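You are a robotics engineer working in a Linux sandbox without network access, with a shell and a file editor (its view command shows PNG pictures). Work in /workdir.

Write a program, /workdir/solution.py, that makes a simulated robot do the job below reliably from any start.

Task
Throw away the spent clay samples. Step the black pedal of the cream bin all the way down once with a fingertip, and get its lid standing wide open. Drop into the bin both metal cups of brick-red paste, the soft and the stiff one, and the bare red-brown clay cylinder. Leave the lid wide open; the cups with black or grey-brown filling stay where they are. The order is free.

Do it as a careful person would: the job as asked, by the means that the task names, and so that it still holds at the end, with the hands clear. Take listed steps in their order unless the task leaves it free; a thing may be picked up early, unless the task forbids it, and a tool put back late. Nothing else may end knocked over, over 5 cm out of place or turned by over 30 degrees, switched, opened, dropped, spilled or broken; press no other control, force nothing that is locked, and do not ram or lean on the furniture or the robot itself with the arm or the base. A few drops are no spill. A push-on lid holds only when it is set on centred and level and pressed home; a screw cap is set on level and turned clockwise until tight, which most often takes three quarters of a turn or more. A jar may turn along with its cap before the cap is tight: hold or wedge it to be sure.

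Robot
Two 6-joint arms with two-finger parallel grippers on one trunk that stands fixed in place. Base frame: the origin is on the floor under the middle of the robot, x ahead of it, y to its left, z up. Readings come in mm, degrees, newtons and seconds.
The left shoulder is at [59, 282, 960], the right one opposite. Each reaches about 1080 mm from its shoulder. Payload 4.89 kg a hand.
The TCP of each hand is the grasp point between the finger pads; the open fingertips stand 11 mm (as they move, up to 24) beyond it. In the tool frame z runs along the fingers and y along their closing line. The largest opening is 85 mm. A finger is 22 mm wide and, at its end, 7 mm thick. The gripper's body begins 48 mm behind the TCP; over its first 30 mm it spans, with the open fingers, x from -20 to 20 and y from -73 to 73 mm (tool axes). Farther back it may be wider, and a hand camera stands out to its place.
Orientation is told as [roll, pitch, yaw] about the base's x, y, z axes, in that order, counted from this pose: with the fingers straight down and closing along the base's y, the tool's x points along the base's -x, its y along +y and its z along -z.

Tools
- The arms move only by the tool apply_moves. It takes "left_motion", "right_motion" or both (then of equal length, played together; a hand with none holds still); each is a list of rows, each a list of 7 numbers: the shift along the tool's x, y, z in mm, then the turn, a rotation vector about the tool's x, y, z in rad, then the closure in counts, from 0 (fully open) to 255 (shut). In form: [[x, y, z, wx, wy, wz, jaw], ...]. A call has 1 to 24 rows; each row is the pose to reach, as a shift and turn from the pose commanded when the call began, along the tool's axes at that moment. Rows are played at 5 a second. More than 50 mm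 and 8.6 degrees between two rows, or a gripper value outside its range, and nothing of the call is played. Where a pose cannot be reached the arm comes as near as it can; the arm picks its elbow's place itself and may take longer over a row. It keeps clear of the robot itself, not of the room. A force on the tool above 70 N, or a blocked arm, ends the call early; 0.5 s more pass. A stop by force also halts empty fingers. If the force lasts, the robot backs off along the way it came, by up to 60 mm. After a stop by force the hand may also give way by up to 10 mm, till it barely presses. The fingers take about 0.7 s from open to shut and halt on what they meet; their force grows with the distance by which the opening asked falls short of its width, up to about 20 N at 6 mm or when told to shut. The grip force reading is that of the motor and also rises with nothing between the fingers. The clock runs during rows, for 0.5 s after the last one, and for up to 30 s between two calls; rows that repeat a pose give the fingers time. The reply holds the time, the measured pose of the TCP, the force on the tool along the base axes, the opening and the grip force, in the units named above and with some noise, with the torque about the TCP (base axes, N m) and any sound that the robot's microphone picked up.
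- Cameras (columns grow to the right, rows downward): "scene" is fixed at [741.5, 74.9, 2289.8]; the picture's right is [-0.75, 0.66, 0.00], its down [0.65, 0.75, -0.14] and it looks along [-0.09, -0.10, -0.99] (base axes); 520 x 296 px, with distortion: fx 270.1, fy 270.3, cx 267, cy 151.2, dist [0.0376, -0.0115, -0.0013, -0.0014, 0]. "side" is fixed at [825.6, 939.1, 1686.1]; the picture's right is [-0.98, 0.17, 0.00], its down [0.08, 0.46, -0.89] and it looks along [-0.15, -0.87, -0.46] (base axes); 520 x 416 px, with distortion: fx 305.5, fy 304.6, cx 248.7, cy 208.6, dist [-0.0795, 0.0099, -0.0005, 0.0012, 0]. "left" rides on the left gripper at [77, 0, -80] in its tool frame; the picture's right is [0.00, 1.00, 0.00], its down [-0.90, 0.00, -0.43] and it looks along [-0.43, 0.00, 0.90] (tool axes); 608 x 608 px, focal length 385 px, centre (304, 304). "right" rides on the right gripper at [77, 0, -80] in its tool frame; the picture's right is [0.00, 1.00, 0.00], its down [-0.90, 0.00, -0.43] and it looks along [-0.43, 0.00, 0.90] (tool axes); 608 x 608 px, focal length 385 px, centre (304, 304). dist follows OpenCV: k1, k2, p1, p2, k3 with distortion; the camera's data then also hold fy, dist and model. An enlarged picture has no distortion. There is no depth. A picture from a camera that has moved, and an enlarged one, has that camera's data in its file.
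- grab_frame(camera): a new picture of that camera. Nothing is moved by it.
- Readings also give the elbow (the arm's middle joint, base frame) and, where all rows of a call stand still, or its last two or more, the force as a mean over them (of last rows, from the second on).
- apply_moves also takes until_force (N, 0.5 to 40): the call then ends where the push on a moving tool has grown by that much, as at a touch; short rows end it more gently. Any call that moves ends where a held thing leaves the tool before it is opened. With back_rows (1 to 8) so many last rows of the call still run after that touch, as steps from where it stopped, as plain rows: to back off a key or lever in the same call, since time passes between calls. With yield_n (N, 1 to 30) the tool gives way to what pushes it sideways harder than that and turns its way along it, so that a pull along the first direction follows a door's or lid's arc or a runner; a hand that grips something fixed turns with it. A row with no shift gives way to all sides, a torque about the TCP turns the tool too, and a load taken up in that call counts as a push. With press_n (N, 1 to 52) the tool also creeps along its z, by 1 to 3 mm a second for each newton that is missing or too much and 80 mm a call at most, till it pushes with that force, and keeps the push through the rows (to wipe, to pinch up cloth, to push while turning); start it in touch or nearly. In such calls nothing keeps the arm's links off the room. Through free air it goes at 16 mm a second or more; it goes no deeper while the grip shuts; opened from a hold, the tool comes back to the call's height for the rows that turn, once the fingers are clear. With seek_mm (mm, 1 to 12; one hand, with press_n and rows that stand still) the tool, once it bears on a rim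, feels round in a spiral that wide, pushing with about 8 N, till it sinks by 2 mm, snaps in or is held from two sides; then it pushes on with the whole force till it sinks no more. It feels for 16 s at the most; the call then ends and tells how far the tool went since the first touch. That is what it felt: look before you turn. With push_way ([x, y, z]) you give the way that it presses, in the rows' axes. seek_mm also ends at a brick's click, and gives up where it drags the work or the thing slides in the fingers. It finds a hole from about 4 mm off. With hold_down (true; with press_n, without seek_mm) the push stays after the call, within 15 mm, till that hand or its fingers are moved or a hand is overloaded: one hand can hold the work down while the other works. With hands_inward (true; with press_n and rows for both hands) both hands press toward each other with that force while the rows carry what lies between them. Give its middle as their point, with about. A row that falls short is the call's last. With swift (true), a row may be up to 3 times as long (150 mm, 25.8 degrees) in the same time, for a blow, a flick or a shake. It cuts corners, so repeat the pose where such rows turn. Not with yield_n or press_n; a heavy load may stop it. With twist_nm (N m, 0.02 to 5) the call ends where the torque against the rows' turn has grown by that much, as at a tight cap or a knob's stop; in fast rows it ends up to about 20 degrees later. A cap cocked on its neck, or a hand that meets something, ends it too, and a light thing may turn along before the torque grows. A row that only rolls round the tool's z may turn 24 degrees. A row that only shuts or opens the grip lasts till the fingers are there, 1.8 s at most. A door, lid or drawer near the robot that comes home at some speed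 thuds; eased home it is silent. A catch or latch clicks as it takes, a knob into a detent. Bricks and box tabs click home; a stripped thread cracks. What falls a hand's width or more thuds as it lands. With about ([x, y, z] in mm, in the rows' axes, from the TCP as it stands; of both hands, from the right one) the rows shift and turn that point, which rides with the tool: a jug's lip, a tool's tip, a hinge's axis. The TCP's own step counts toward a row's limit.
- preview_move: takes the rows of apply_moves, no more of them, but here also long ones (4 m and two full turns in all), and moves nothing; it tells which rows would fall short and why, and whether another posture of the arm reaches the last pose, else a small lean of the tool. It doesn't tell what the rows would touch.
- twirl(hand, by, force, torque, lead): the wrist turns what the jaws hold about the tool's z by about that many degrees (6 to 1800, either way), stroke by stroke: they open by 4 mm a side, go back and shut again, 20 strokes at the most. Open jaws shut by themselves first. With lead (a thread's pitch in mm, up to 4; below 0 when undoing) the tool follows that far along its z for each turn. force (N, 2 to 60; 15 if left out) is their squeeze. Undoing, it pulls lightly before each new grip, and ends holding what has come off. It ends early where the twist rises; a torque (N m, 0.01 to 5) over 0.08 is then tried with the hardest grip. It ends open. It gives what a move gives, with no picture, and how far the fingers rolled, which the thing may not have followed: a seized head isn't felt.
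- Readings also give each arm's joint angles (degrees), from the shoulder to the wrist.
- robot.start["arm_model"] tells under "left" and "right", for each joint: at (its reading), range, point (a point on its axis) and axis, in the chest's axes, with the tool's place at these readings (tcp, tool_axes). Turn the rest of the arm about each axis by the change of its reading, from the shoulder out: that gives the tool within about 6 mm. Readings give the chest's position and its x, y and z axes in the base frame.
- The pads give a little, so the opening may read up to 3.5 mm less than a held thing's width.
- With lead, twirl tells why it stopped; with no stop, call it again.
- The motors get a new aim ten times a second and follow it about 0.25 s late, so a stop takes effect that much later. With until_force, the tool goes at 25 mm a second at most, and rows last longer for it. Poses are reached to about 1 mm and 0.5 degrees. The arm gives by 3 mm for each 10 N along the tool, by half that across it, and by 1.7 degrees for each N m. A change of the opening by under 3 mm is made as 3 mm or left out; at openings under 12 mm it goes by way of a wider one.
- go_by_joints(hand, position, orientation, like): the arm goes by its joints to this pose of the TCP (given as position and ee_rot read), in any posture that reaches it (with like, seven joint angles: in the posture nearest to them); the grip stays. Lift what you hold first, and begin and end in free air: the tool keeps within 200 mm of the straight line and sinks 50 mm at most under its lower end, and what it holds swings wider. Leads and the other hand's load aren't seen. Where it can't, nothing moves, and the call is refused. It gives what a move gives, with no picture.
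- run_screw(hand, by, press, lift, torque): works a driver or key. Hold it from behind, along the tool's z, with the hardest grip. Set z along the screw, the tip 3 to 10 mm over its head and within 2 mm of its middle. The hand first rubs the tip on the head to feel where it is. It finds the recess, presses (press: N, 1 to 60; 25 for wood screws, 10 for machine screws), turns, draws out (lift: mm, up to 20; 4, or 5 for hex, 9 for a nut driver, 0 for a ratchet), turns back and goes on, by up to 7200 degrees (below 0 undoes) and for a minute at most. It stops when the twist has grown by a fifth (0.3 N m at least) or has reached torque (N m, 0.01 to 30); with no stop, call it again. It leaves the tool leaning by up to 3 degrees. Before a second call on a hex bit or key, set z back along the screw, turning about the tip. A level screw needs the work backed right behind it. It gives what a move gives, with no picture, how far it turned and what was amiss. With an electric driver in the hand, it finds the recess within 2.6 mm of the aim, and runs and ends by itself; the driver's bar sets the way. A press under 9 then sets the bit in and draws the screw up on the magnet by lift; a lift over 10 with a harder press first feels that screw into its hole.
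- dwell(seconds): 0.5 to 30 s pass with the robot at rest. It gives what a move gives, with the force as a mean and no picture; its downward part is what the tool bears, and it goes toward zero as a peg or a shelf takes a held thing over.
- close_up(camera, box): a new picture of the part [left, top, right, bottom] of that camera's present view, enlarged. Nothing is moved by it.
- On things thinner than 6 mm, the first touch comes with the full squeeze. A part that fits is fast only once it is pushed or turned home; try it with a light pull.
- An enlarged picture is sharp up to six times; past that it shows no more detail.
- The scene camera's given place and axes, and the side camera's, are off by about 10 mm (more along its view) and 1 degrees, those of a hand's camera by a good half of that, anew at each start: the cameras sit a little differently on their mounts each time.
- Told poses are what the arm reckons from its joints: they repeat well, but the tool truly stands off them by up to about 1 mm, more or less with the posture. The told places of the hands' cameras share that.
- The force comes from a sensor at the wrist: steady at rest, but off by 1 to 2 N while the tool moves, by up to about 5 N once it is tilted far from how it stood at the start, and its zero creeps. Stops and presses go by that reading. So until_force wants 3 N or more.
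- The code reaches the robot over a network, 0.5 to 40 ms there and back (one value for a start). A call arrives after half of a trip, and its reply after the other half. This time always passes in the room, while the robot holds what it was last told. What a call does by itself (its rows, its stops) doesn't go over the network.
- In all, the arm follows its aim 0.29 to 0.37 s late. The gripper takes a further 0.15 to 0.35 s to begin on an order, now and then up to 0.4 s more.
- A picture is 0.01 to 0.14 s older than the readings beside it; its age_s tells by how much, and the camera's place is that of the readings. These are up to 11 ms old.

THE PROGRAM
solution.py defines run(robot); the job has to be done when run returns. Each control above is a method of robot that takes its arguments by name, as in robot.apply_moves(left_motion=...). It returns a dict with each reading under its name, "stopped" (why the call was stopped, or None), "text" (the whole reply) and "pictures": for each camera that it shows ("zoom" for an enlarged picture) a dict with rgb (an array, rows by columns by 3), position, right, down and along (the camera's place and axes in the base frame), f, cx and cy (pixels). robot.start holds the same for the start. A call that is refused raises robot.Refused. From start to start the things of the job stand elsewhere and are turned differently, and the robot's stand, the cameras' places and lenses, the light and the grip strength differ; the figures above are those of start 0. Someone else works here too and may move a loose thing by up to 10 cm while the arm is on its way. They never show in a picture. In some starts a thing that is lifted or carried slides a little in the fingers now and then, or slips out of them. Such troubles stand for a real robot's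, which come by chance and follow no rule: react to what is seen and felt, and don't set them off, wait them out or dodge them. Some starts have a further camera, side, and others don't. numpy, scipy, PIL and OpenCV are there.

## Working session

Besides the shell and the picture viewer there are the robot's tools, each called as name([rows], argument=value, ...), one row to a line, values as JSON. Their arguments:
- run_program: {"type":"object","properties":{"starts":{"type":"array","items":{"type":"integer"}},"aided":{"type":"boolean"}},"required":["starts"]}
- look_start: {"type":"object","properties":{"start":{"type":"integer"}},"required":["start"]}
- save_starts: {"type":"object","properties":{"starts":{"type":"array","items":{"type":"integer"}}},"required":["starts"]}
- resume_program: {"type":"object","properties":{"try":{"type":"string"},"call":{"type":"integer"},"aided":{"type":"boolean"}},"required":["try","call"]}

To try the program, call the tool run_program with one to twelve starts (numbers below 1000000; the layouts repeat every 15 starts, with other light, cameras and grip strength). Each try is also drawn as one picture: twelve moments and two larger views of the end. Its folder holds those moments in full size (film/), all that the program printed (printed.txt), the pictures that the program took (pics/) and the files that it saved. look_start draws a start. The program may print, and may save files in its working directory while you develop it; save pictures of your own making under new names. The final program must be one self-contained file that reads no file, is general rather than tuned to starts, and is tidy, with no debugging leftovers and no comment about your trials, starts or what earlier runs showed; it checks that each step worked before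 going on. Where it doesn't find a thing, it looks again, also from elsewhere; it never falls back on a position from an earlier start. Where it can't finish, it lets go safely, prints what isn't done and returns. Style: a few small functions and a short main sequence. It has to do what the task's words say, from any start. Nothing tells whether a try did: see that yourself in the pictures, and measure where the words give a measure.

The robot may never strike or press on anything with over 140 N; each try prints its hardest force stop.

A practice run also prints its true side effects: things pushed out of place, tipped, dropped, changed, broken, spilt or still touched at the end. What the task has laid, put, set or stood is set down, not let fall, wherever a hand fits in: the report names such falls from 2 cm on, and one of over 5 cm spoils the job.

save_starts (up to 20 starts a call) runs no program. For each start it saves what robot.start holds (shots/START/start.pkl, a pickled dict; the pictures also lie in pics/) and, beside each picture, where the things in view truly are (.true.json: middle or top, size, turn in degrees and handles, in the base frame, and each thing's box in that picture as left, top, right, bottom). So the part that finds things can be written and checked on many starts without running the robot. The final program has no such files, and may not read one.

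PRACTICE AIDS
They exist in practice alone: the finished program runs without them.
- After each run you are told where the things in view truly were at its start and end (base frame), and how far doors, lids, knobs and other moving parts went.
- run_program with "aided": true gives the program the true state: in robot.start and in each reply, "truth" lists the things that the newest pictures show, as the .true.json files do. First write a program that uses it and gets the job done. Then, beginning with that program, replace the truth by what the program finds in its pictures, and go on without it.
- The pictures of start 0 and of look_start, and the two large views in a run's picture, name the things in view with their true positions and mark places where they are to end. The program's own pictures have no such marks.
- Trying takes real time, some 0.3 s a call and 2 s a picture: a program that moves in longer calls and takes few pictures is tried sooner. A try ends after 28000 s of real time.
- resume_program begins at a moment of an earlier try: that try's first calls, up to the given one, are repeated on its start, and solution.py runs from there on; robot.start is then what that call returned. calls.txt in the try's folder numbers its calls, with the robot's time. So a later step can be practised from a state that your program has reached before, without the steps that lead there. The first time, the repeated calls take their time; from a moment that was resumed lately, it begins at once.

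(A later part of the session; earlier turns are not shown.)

View /workdir/dev/m_scene.png

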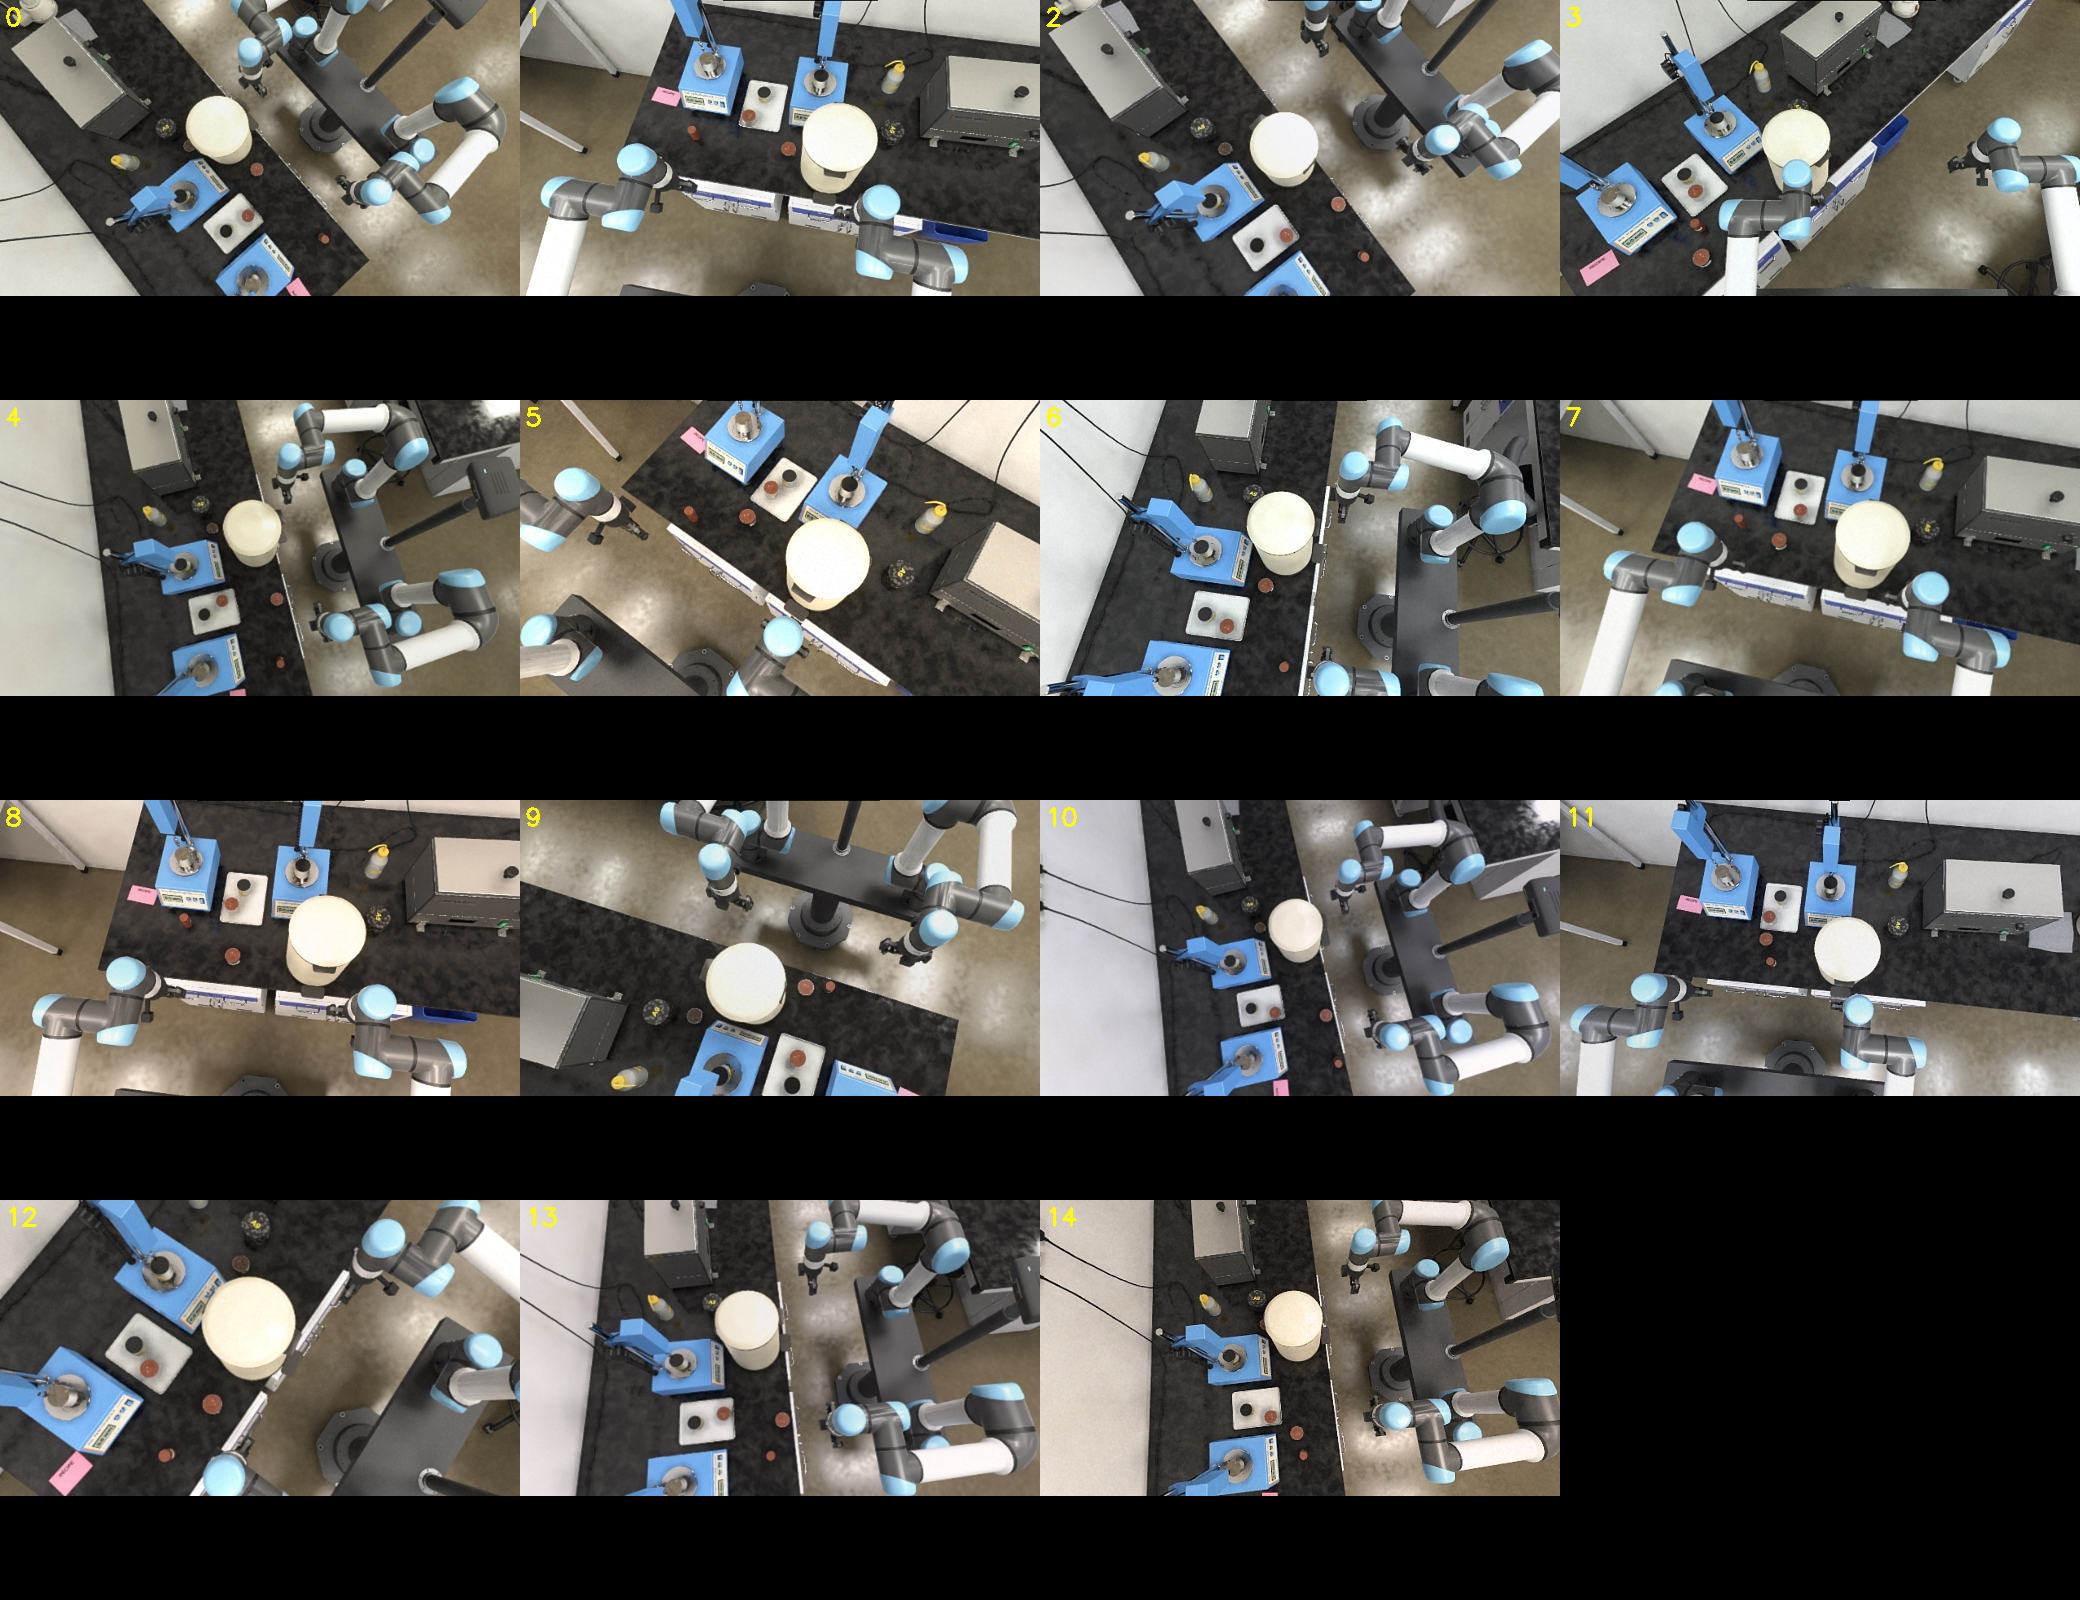

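View /workdir/dev/m_right.png

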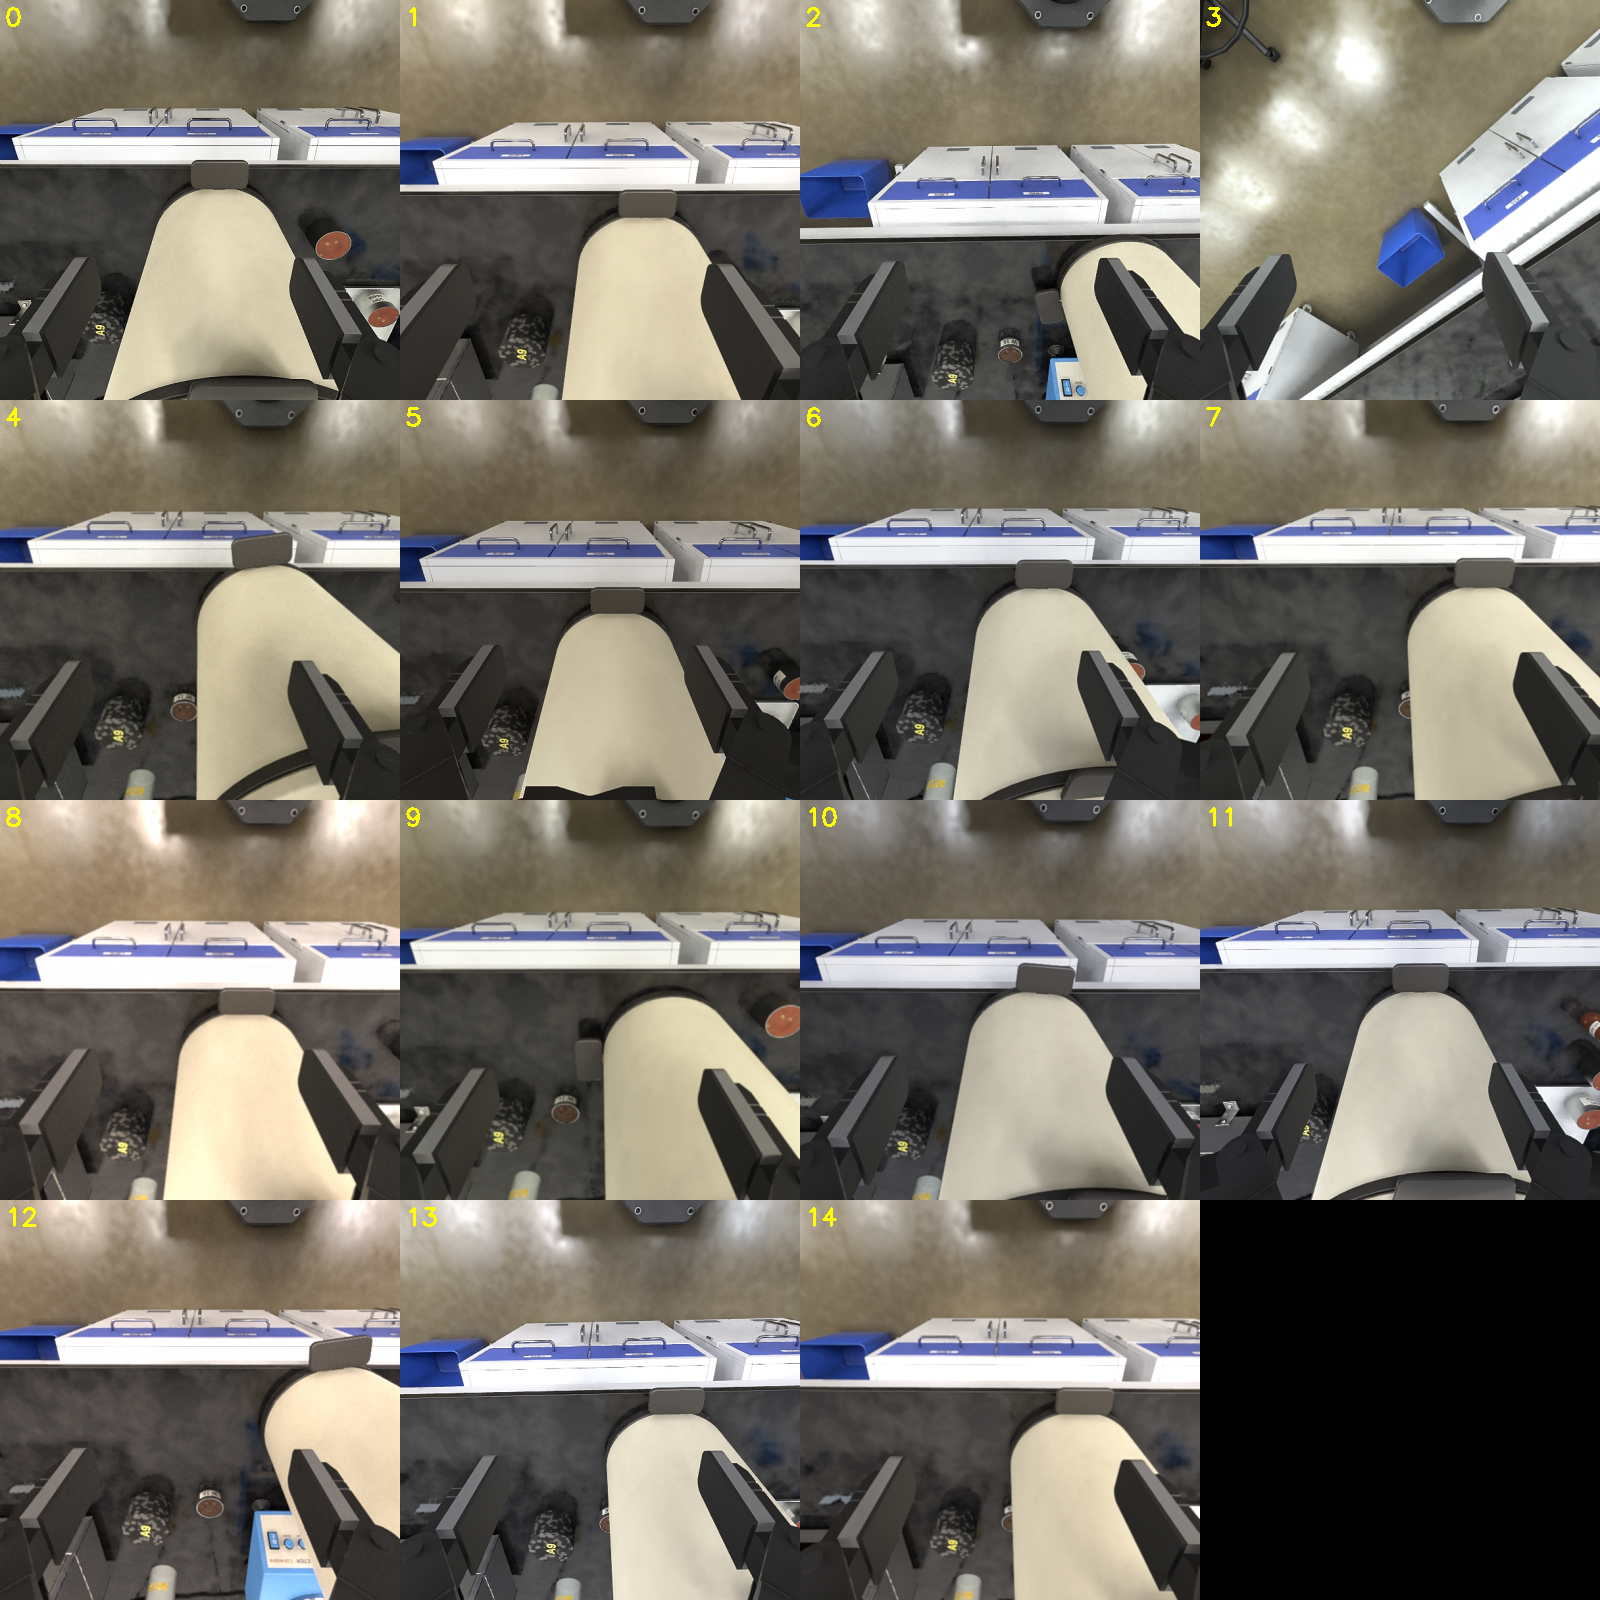

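View /workdir/dev/m_left.png

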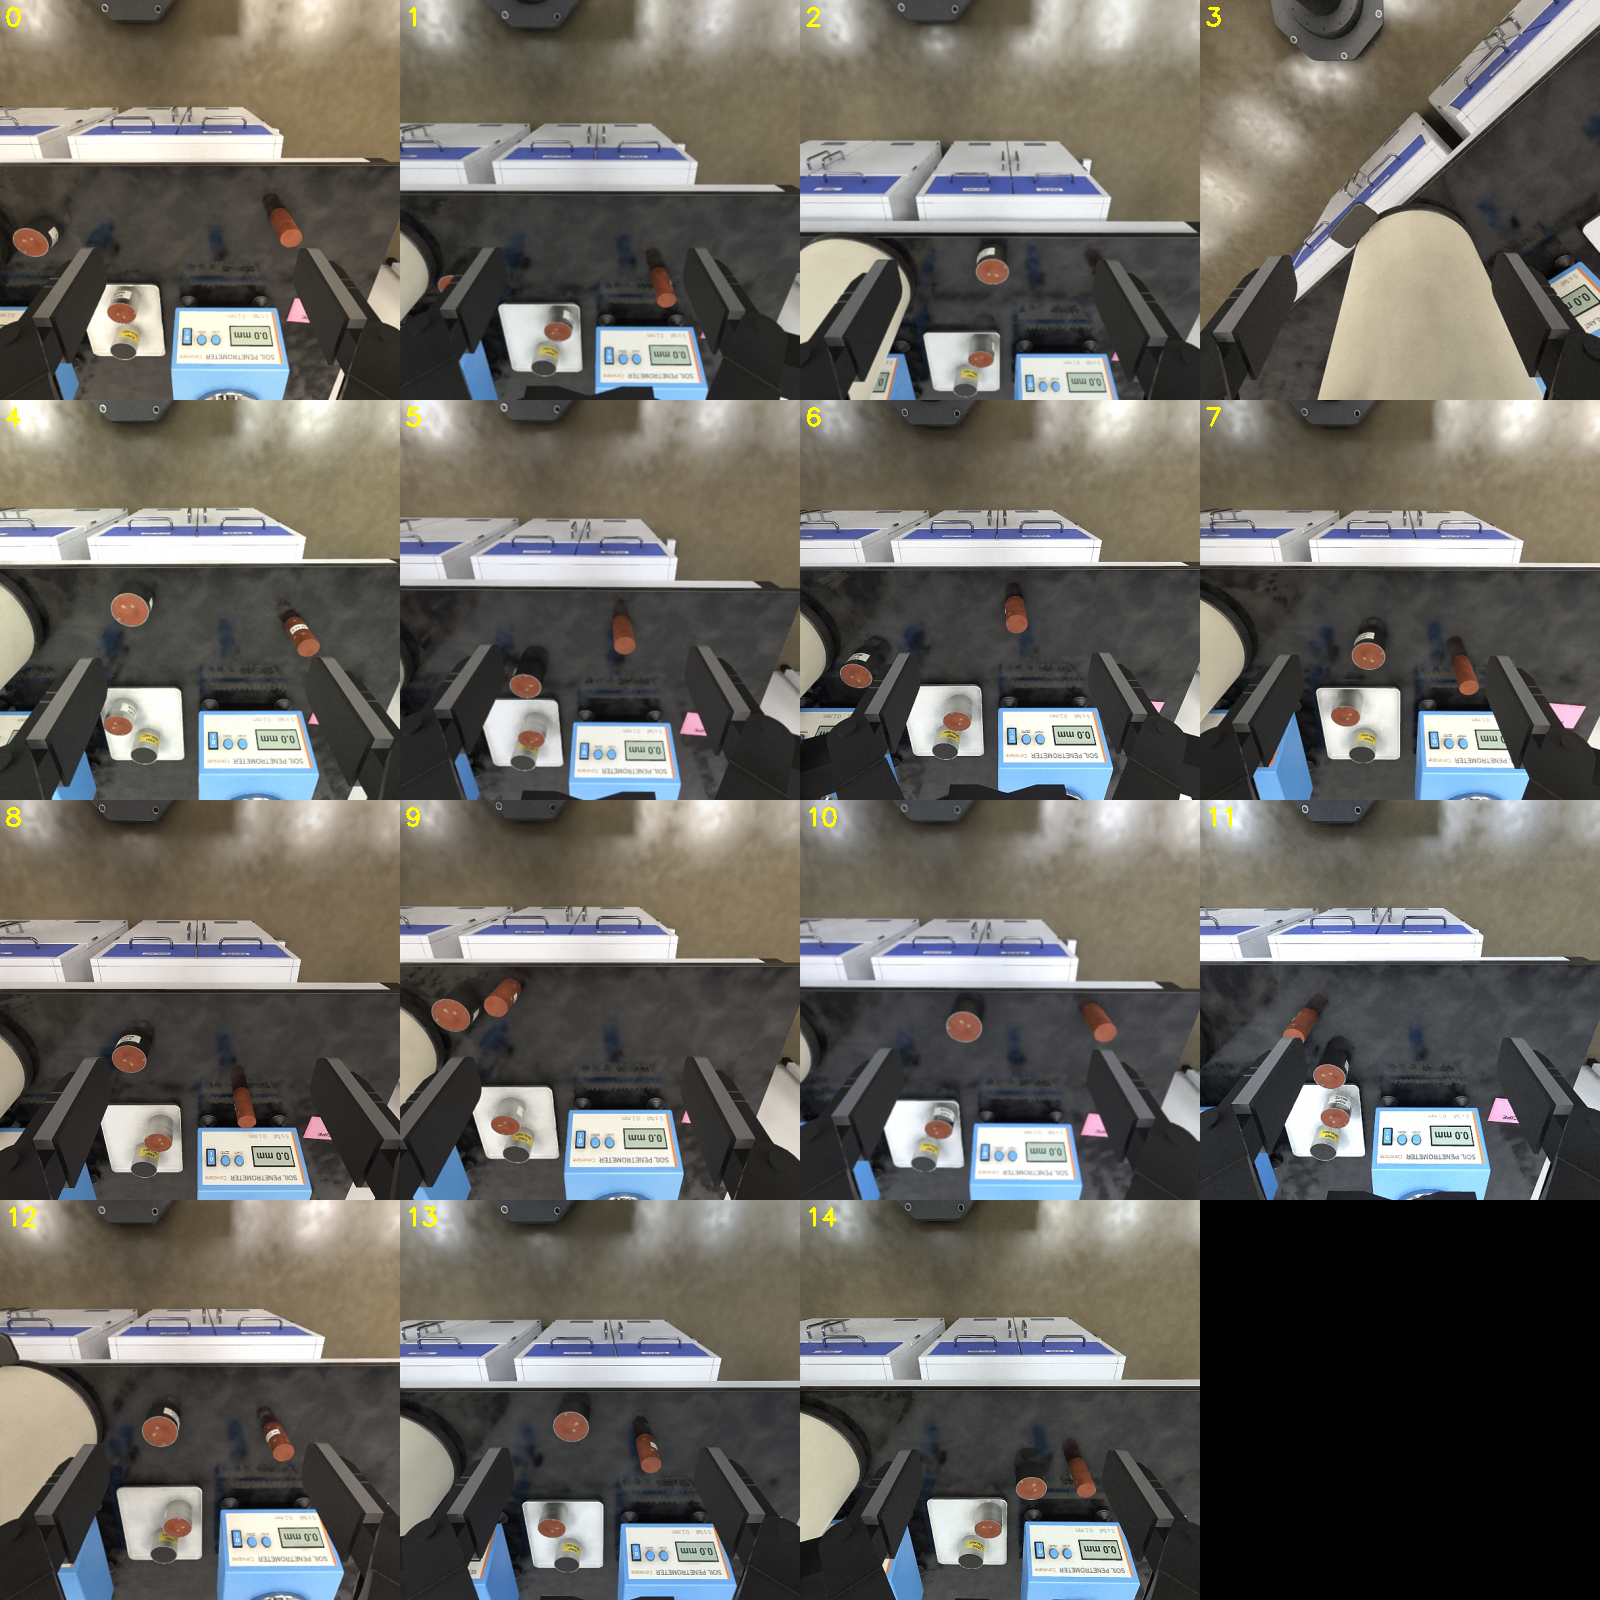

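View /workdir/dev/m_side.png

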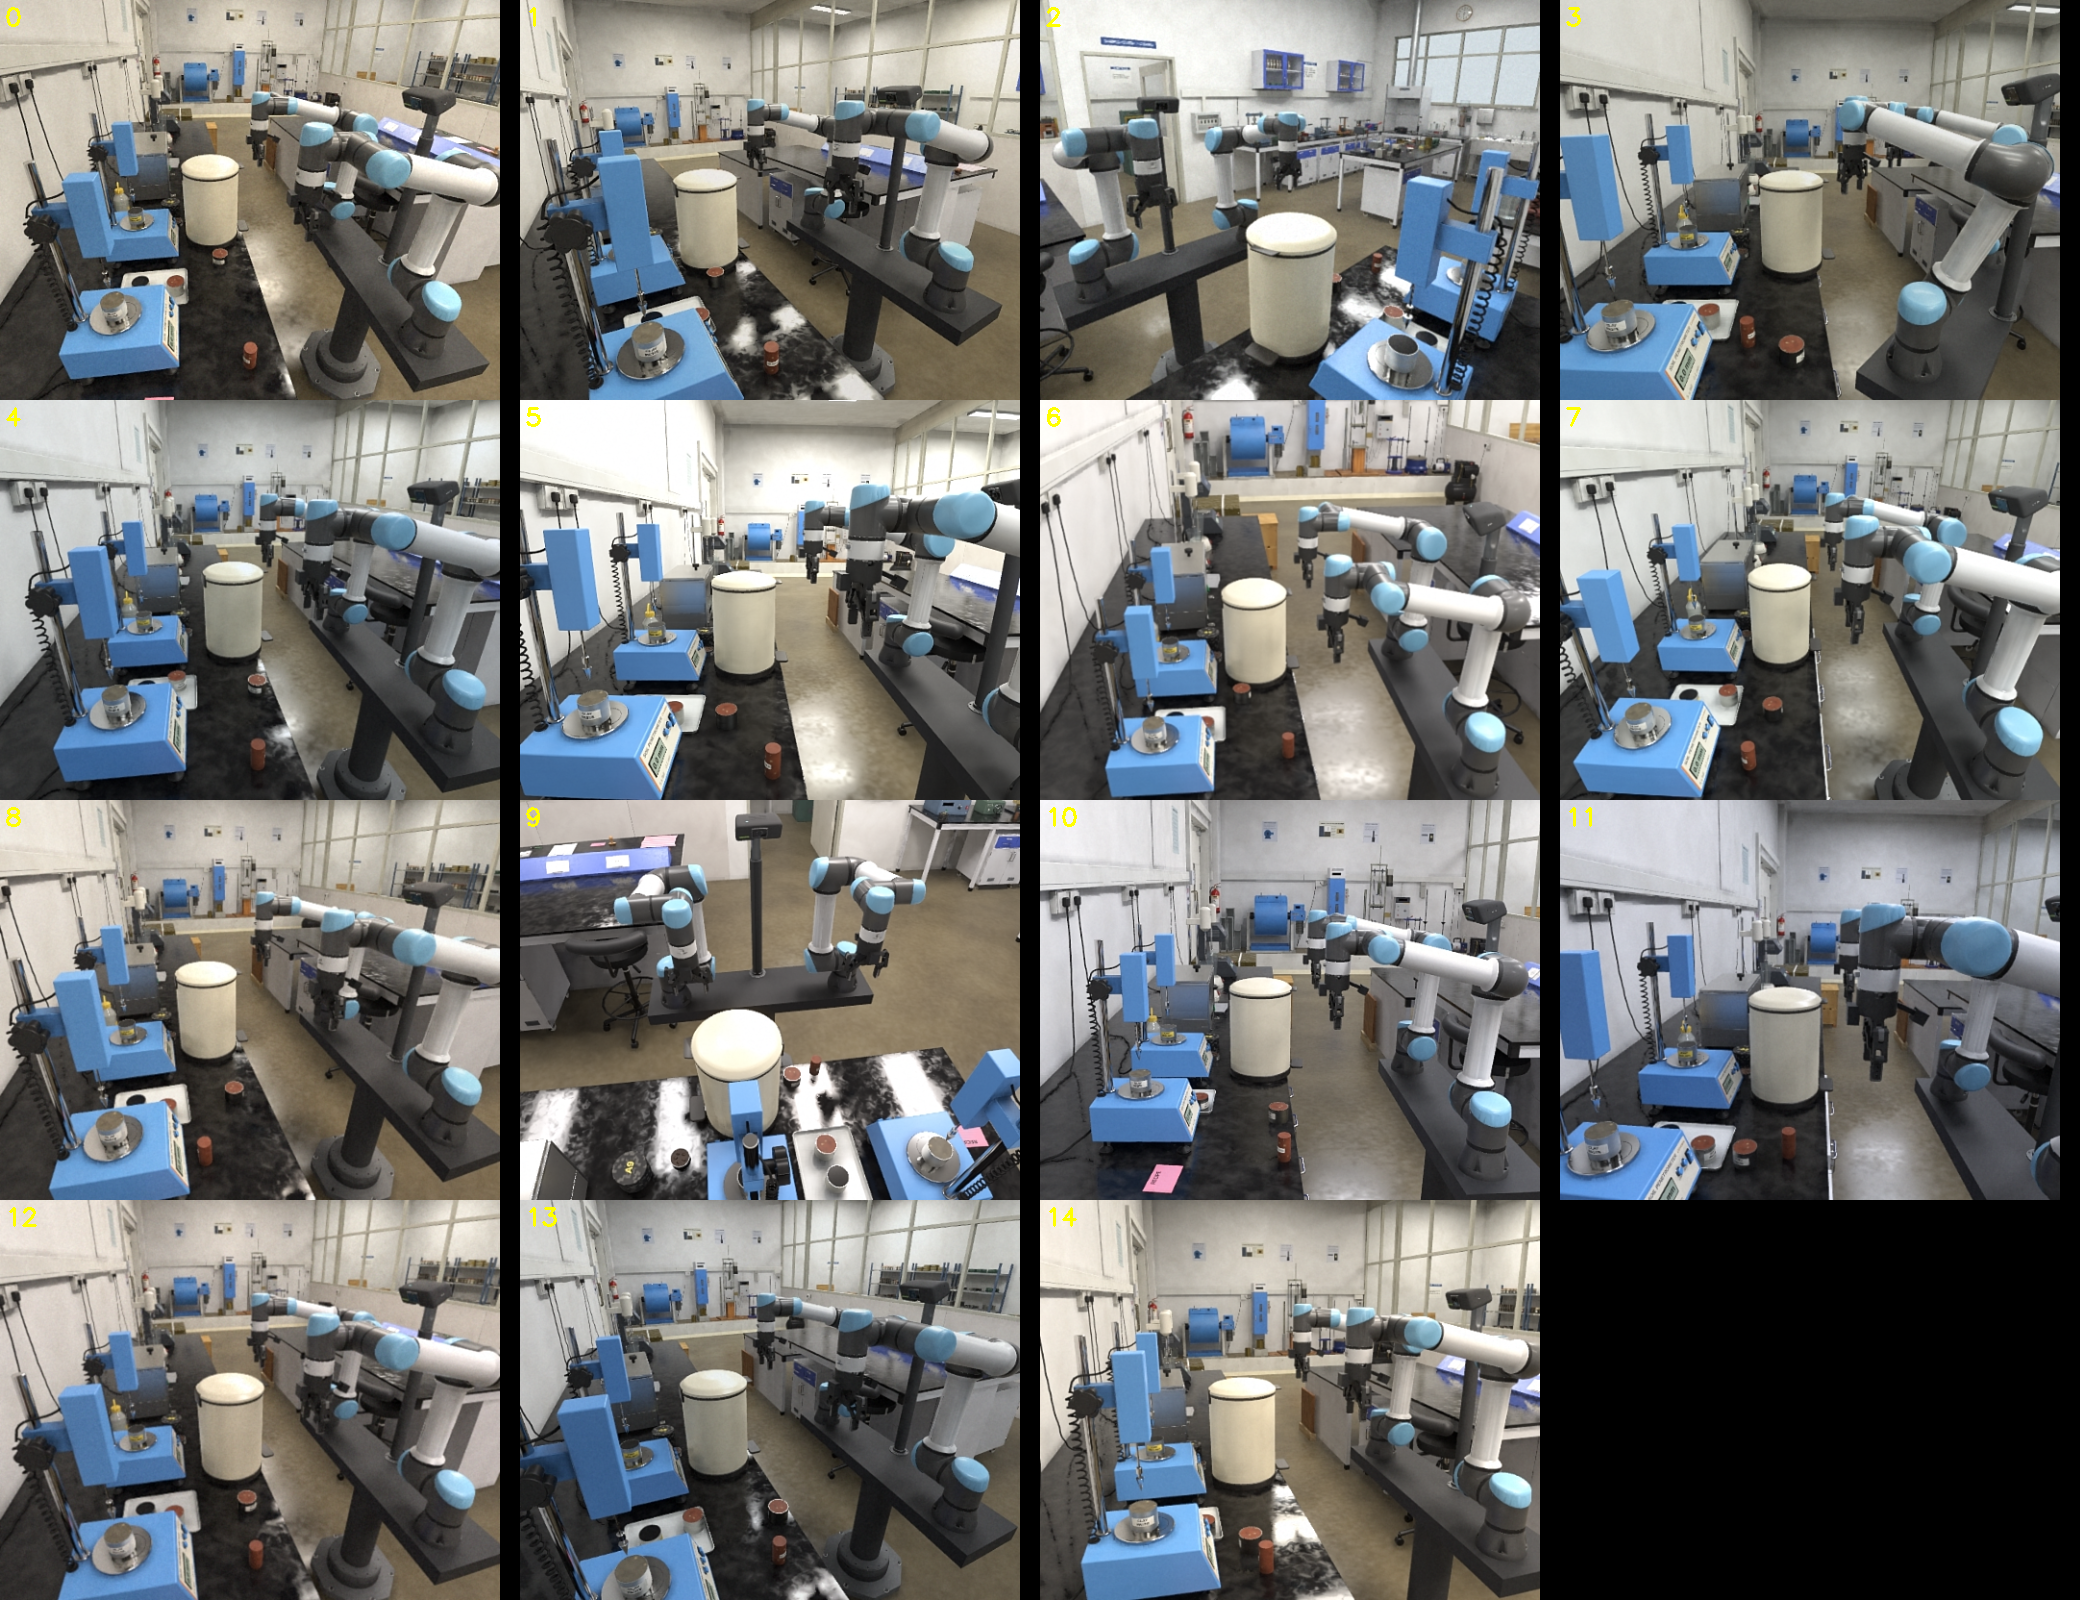

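```bash
cd /workdir; cat > dev/base.py <<'E'
import numpy as np, cv2, pickle
from scipy.spatial.transform import Rotation as Rot
R0=np.diag([-1.,1.,-1.])
def rot_of(e): return Rot.from_euler('xyz',e,degrees=True).as_matrix()@R0
def ee_of(R): return Rot.from_matrix(R@R0).as_euler('xyz',degrees=True)
def unit(v): v=np.asarray(v,float); return v/np.linalg.norm(v)
def frame(z,xhint):
    z=unit(z); x=unit(np.asarray(xhint,float)-z*np.dot(xhint,z)); return np.column_stack([x,np.cross(z,x),z])
class Rig:
    def __init__(s,robot):
        s.robot=robot; s.last=robot.start; s.jaw={'left':0,'right':0}
    def pose(s,h): return np.array(s.last[h+'_position'],float),rot_of(s.last[h+'_ee_rot'])
    def move(s,h,p=None,R=None,jaw=None,step=40,hold=0,**kw):
        p0,Ra=s.pose(h)
        p=p0 if p is None else np.asarray(p,float); R=Ra if R is None else R
        if jaw is not None: s.jaw[h]=jaw
        d=Ra.T@(p-p0); w=Rot.from_matrix(Ra.T@R).as_rotvec()
        n=int(max(1,np.ceil(np.linalg.norm(d)/step),np.ceil(np.degrees(np.linalg.norm(w))/8)))
        if n+hold>24:
            s.move(h,(p0+p)/2,Ra@Rot.from_rotvec(w/2).as_matrix(),step=step); return s.move(h,p,R,step=step,hold=hold,**kw)
        rows=[[*map(float,d*k/n),*map(float,w*k/n),s.jaw[h]] for k in list(range(1,n+1))+[n]*hold]
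        s.last=s.robot.apply_moves(**{h+'_motion':rows},**kw)
        return s.last
    def rep(s,h,tag=''):
        r=s.last
        T={t['name']:t for t in r.get('truth',[]) or []} if not isinstance(r.get('truth'),dict) else {t['name']:t for t in r['truth']['things']}
        print(tag,r['t'],r[h+'_position'],r[h+'_ee_rot'],'F',r[h+'_wrist_force'],'w',r[h+'_width'],'stop',r['stopped'],{n:t['now'] for n,t in T.items() if 'now' in t},list(r.get('pictures',{})))
E
cat dev/base.py > solution.py; cat >> solution.py <<'E'
def run(robot):
    g=Rig(robot)
    print(robot.start['truth'])
    h='right'
    t=np.radians(25)
    R=frame([np.sin(t),0,-np.cos(t)],[-1,0,0])
    g.move(h,[500,-250,1100],R,jaw=255); g.rep(h)
    print(g.last['text']); print(g.last.keys())
    tip=np.array([572,-250,914.])
    g.move(h,tip+[0,0,30]-R[:,2]*24,R); g.rep(h)
    robot.grab_frame(camera='right')
    r=robot.close_up(camera='side',box=[160,100,340,280])
    g.move(h,tip+[0,0,-5]-R[:,2]*24,R,step=3,until_force=4); g.rep(h)
    print(g.last['text'])
    for i in range(12):
        p,_=g.pose(h)
        g.last=robot.apply_moves(right_motion=[[*map(float,R.T@[0,0,-4]),0,0,0,255]]*3); g.rep(h)
        r=robot.grab_frame(camera='side'); print([(t['name'],t['now']) for t in r['truth'] if 'now' in t])
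        if g.last['right_wrist_force'][2]>45 or g.last['stopped']: break
    print(g.last['text'])
    r=robot.close_up(camera='side',box=[130,70,340,280])
    for i in range(6):
        g.last=robot.apply_moves(right_motion=[[*map(float,R.T@[0,0,8]),0,0,0,255]]*3); g.rep(h)
        r=robot.grab_frame(camera='side'); print([(t['name'],t['now']) for t in r['truth'] if 'now' in t])
    g.last=robot.dwell(seconds=5); print(g.last['text'])
    r=robot.grab_frame(camera='side'); print([(t['name'],t['now']) for t in r['truth'] if 'now' in t])
E
```

```text
(no output)
```

run_program(starts=[0], aided=true)

```text
start 0: the program ran to its end; ended at 35 s after 44 calls; force stops 0; side effects: none; picture: runs/002_start0/film.png
truly, at the start (base frame, mm): pedal middle [580.0, -250.0, 909.0], turned to -0.0 degrees (shut 0.0, open 6.0); pedal bin lid middle [729.0, -250.0, 1233.0], turned to -0.0 degrees (shut 0.0, open 94.0); stiff paste cup middle [715.0, -37.0, 895.0], turned 158.0 degrees; pedal bin middle [730.0, -250.0, 1042.0], turned -90.0 degrees; stiff clay core middle [686.0, 435.0, 908.0], turned 116.0 degrees; soft paste cup middle [897.0, 109.0, 899.0], turned -72.0 degrees
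truly, at the end (base frame, mm): pedal middle [580.0, -250.0, 909.0], turned to -0.0 degrees (shut 0.0, open 6.0); pedal bin lid middle [729.0, -250.0, 1233.0], turned to -0.0 degrees (shut 0.0, open 94.0); stiff paste cup middle [715.0, -37.0, 895.0], turned 158.0 degrees; pedal bin middle [730.0, -250.0, 1042.0], turned -90.0 degrees; stiff clay core middle [686.0, 435.0, 908.0], turned 116.0 degrees; soft paste cup middle [897.0, 109.0, 899.0], turned -72.0 degrees; sealant penetrometer power switch middle [899.0, -237.0, 973.0], turned to 7.0 degrees (shut -7.0, open 7.0); sealant penetrometer zero button middle [901.0, -208.0, 979.0], slid to -0.0 (shut 0.0, open 4.0); sealant penetrometer start button middle [901.0, -180.0, 979.0], slid to -0.0 (shut 0.0, open 4.0); bath cabinet left drawer middle [708.0, -262.0, 613.0], slid to 0.0 (shut 0.0, open 360.0); wet soil tin middle [900.0, -360.0, 884.0], turned -90.0 degrees; asphalt specimen middle [930.0, -500.0, 902.0], turned 171.0 degrees
truly, parts that move: pedal turns from 0 (shut) to 6 (open) degrees: -0 at the start, -0 to 6.5 on the way, -0 at the end; pedal bin lid turns from 0 (shut) to 94 (open) degrees: -0 at the start, -0 to 68.2 on the way, -0 at the end; bath cabinet left drawer slides from 0 (shut) to 360 (open) mm: 0 at the start, 0 to 0 on the way, 0 at the end; sealant penetrometer power switch turns from -7 (shut) to 7 (open) degrees: 7 at the start, 7 to 7 on the way, 7 at the end; sealant penetrometer zero button slides from 0 (shut) to 4 (open) mm: -0 at the start, -0 to -0 on the way, -0 at the end; sealant penetrometer start button slides from 0 (shut) to 4 (open) mm: -0 at the start, -0 to -0 on the way, -0 at the end
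zero button', -0.0), ('sealant penetrometer start button', -0.0)]
 26.8 [561.4, -250.0, 927.9] [-0.3, -25.4, 0.1] F [-1.4, 0.1, 5.9] w 0.0 stop None {'pedal': 2.6, 'pedal bin lid': 27.7, 'sealant penetrometer power switch': 7.0, 'sealant penetrometer zero button': -0.0, 'bath cabinet left drawer': 0.0, 'sealant penetrometer start button': -0.0} []
[('pedal', 2.6), ('pedal bin lid', 27.7), ('sealant penetrometer power switch', 7.0), ('sealant penetrometer zero button', -0.0), ('bath cabinet left drawer', 0.0), ('sealant penetrometer start button', -0.0)]
 28.0 [561.4, -250.0, 936.9] [-0.3, -25.5, 0.1] F [-0.1, 0.5, 7.2] w 0.0 stop None {'pedal': 0.7, 'pedal bin lid': 7.3, 'sealant penetrometer power switch': 7.0, 'sealant penetrometer zero button': -0.0, 'sealant penetrometer start button': -0.0, 'bath cabinet left drawer': 0.0} []
[('pedal', 0.7), ('pedal bin lid', 7.2), ('sealant penetrometer power switch', 7.0), ('sealant penetrometer zero button', -0.0), ('sealant penetrometer start button', -0.0), ('bath cabinet left drawer', 0.0)]
 29.3 [561.4, -250.1, 940.4] [-0.3, -25.2, 0.1] F [-0.2, 0.6, -2.0] w 0.0 stop None {'pedal': -0.0, 'pedal bin lid': -0.0, 'sealant penetrometer power switch': 7.0, 'sealant penetrometer zero button': -0.0, 'sealant penetrometer start button': -0.0, 'bath cabinet left drawer': 0.0} []
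[('pedal', -0.0), ('pedal bin lid', -0.0), ('sealant penetrometer power switch', 7.0), ('sealant penetrometer zero button', -0.0), ('sealant penetrometer start button', -0.0), ('bath cabinet left drawer', 0.0)]
t: 34.9
left_position: [512.4, 282.1, 1229.3]
left_ee_rot: [0.0, 0.1, 0.0]
left_wrist_force: [0.0, -0.7, -0.1]
left_mean force: [-0.08, -0.62, 0.01]
left_ft_torque: [0.08, 0.0, -0.01]
left_width: 85.3
left_gripper_force: 0.1
left_joint angles: [0.5, -3.8, 0.0, 80.9, 77.0, 90.0, 0.5]
left_elbow: [31.8, 413.1, 1383.9]
right_position: [561.4, -250.1, 940.4]
right_ee_rot: [-0.3, -25.3, 0.1]
right_wrist_force: [0.2, 0.8, -2.0]
right_mean force: [0.13, 0.8, -1.97]
right_ft_torque: [-0.14, -0.1, -0.01]
right_width: 0.0
right_gripper_force: 15.3
right_joint angles: [5.2, 4.6, 0.0, 128.3, 158.0, 92.5, 4.6]
right_elbow: [94.0, -409.9, 1384.0]
chest position: [0.2, -0.0, 959.9]
chest axes: [[1.0, 0.0, 0.0], [0.0, 1.0, 0.0], [0.0, 0.0, 1.0]]
[('pedal', -0.0), ('pedal bin lid', -0.0), ('sealant penetrometer power switch', 7.0), ('sealant penetrometer zero button', -0.0), ('sealant penetrometer start button', -0.0), ('bath cabinet left drawer', 0.0)]
```

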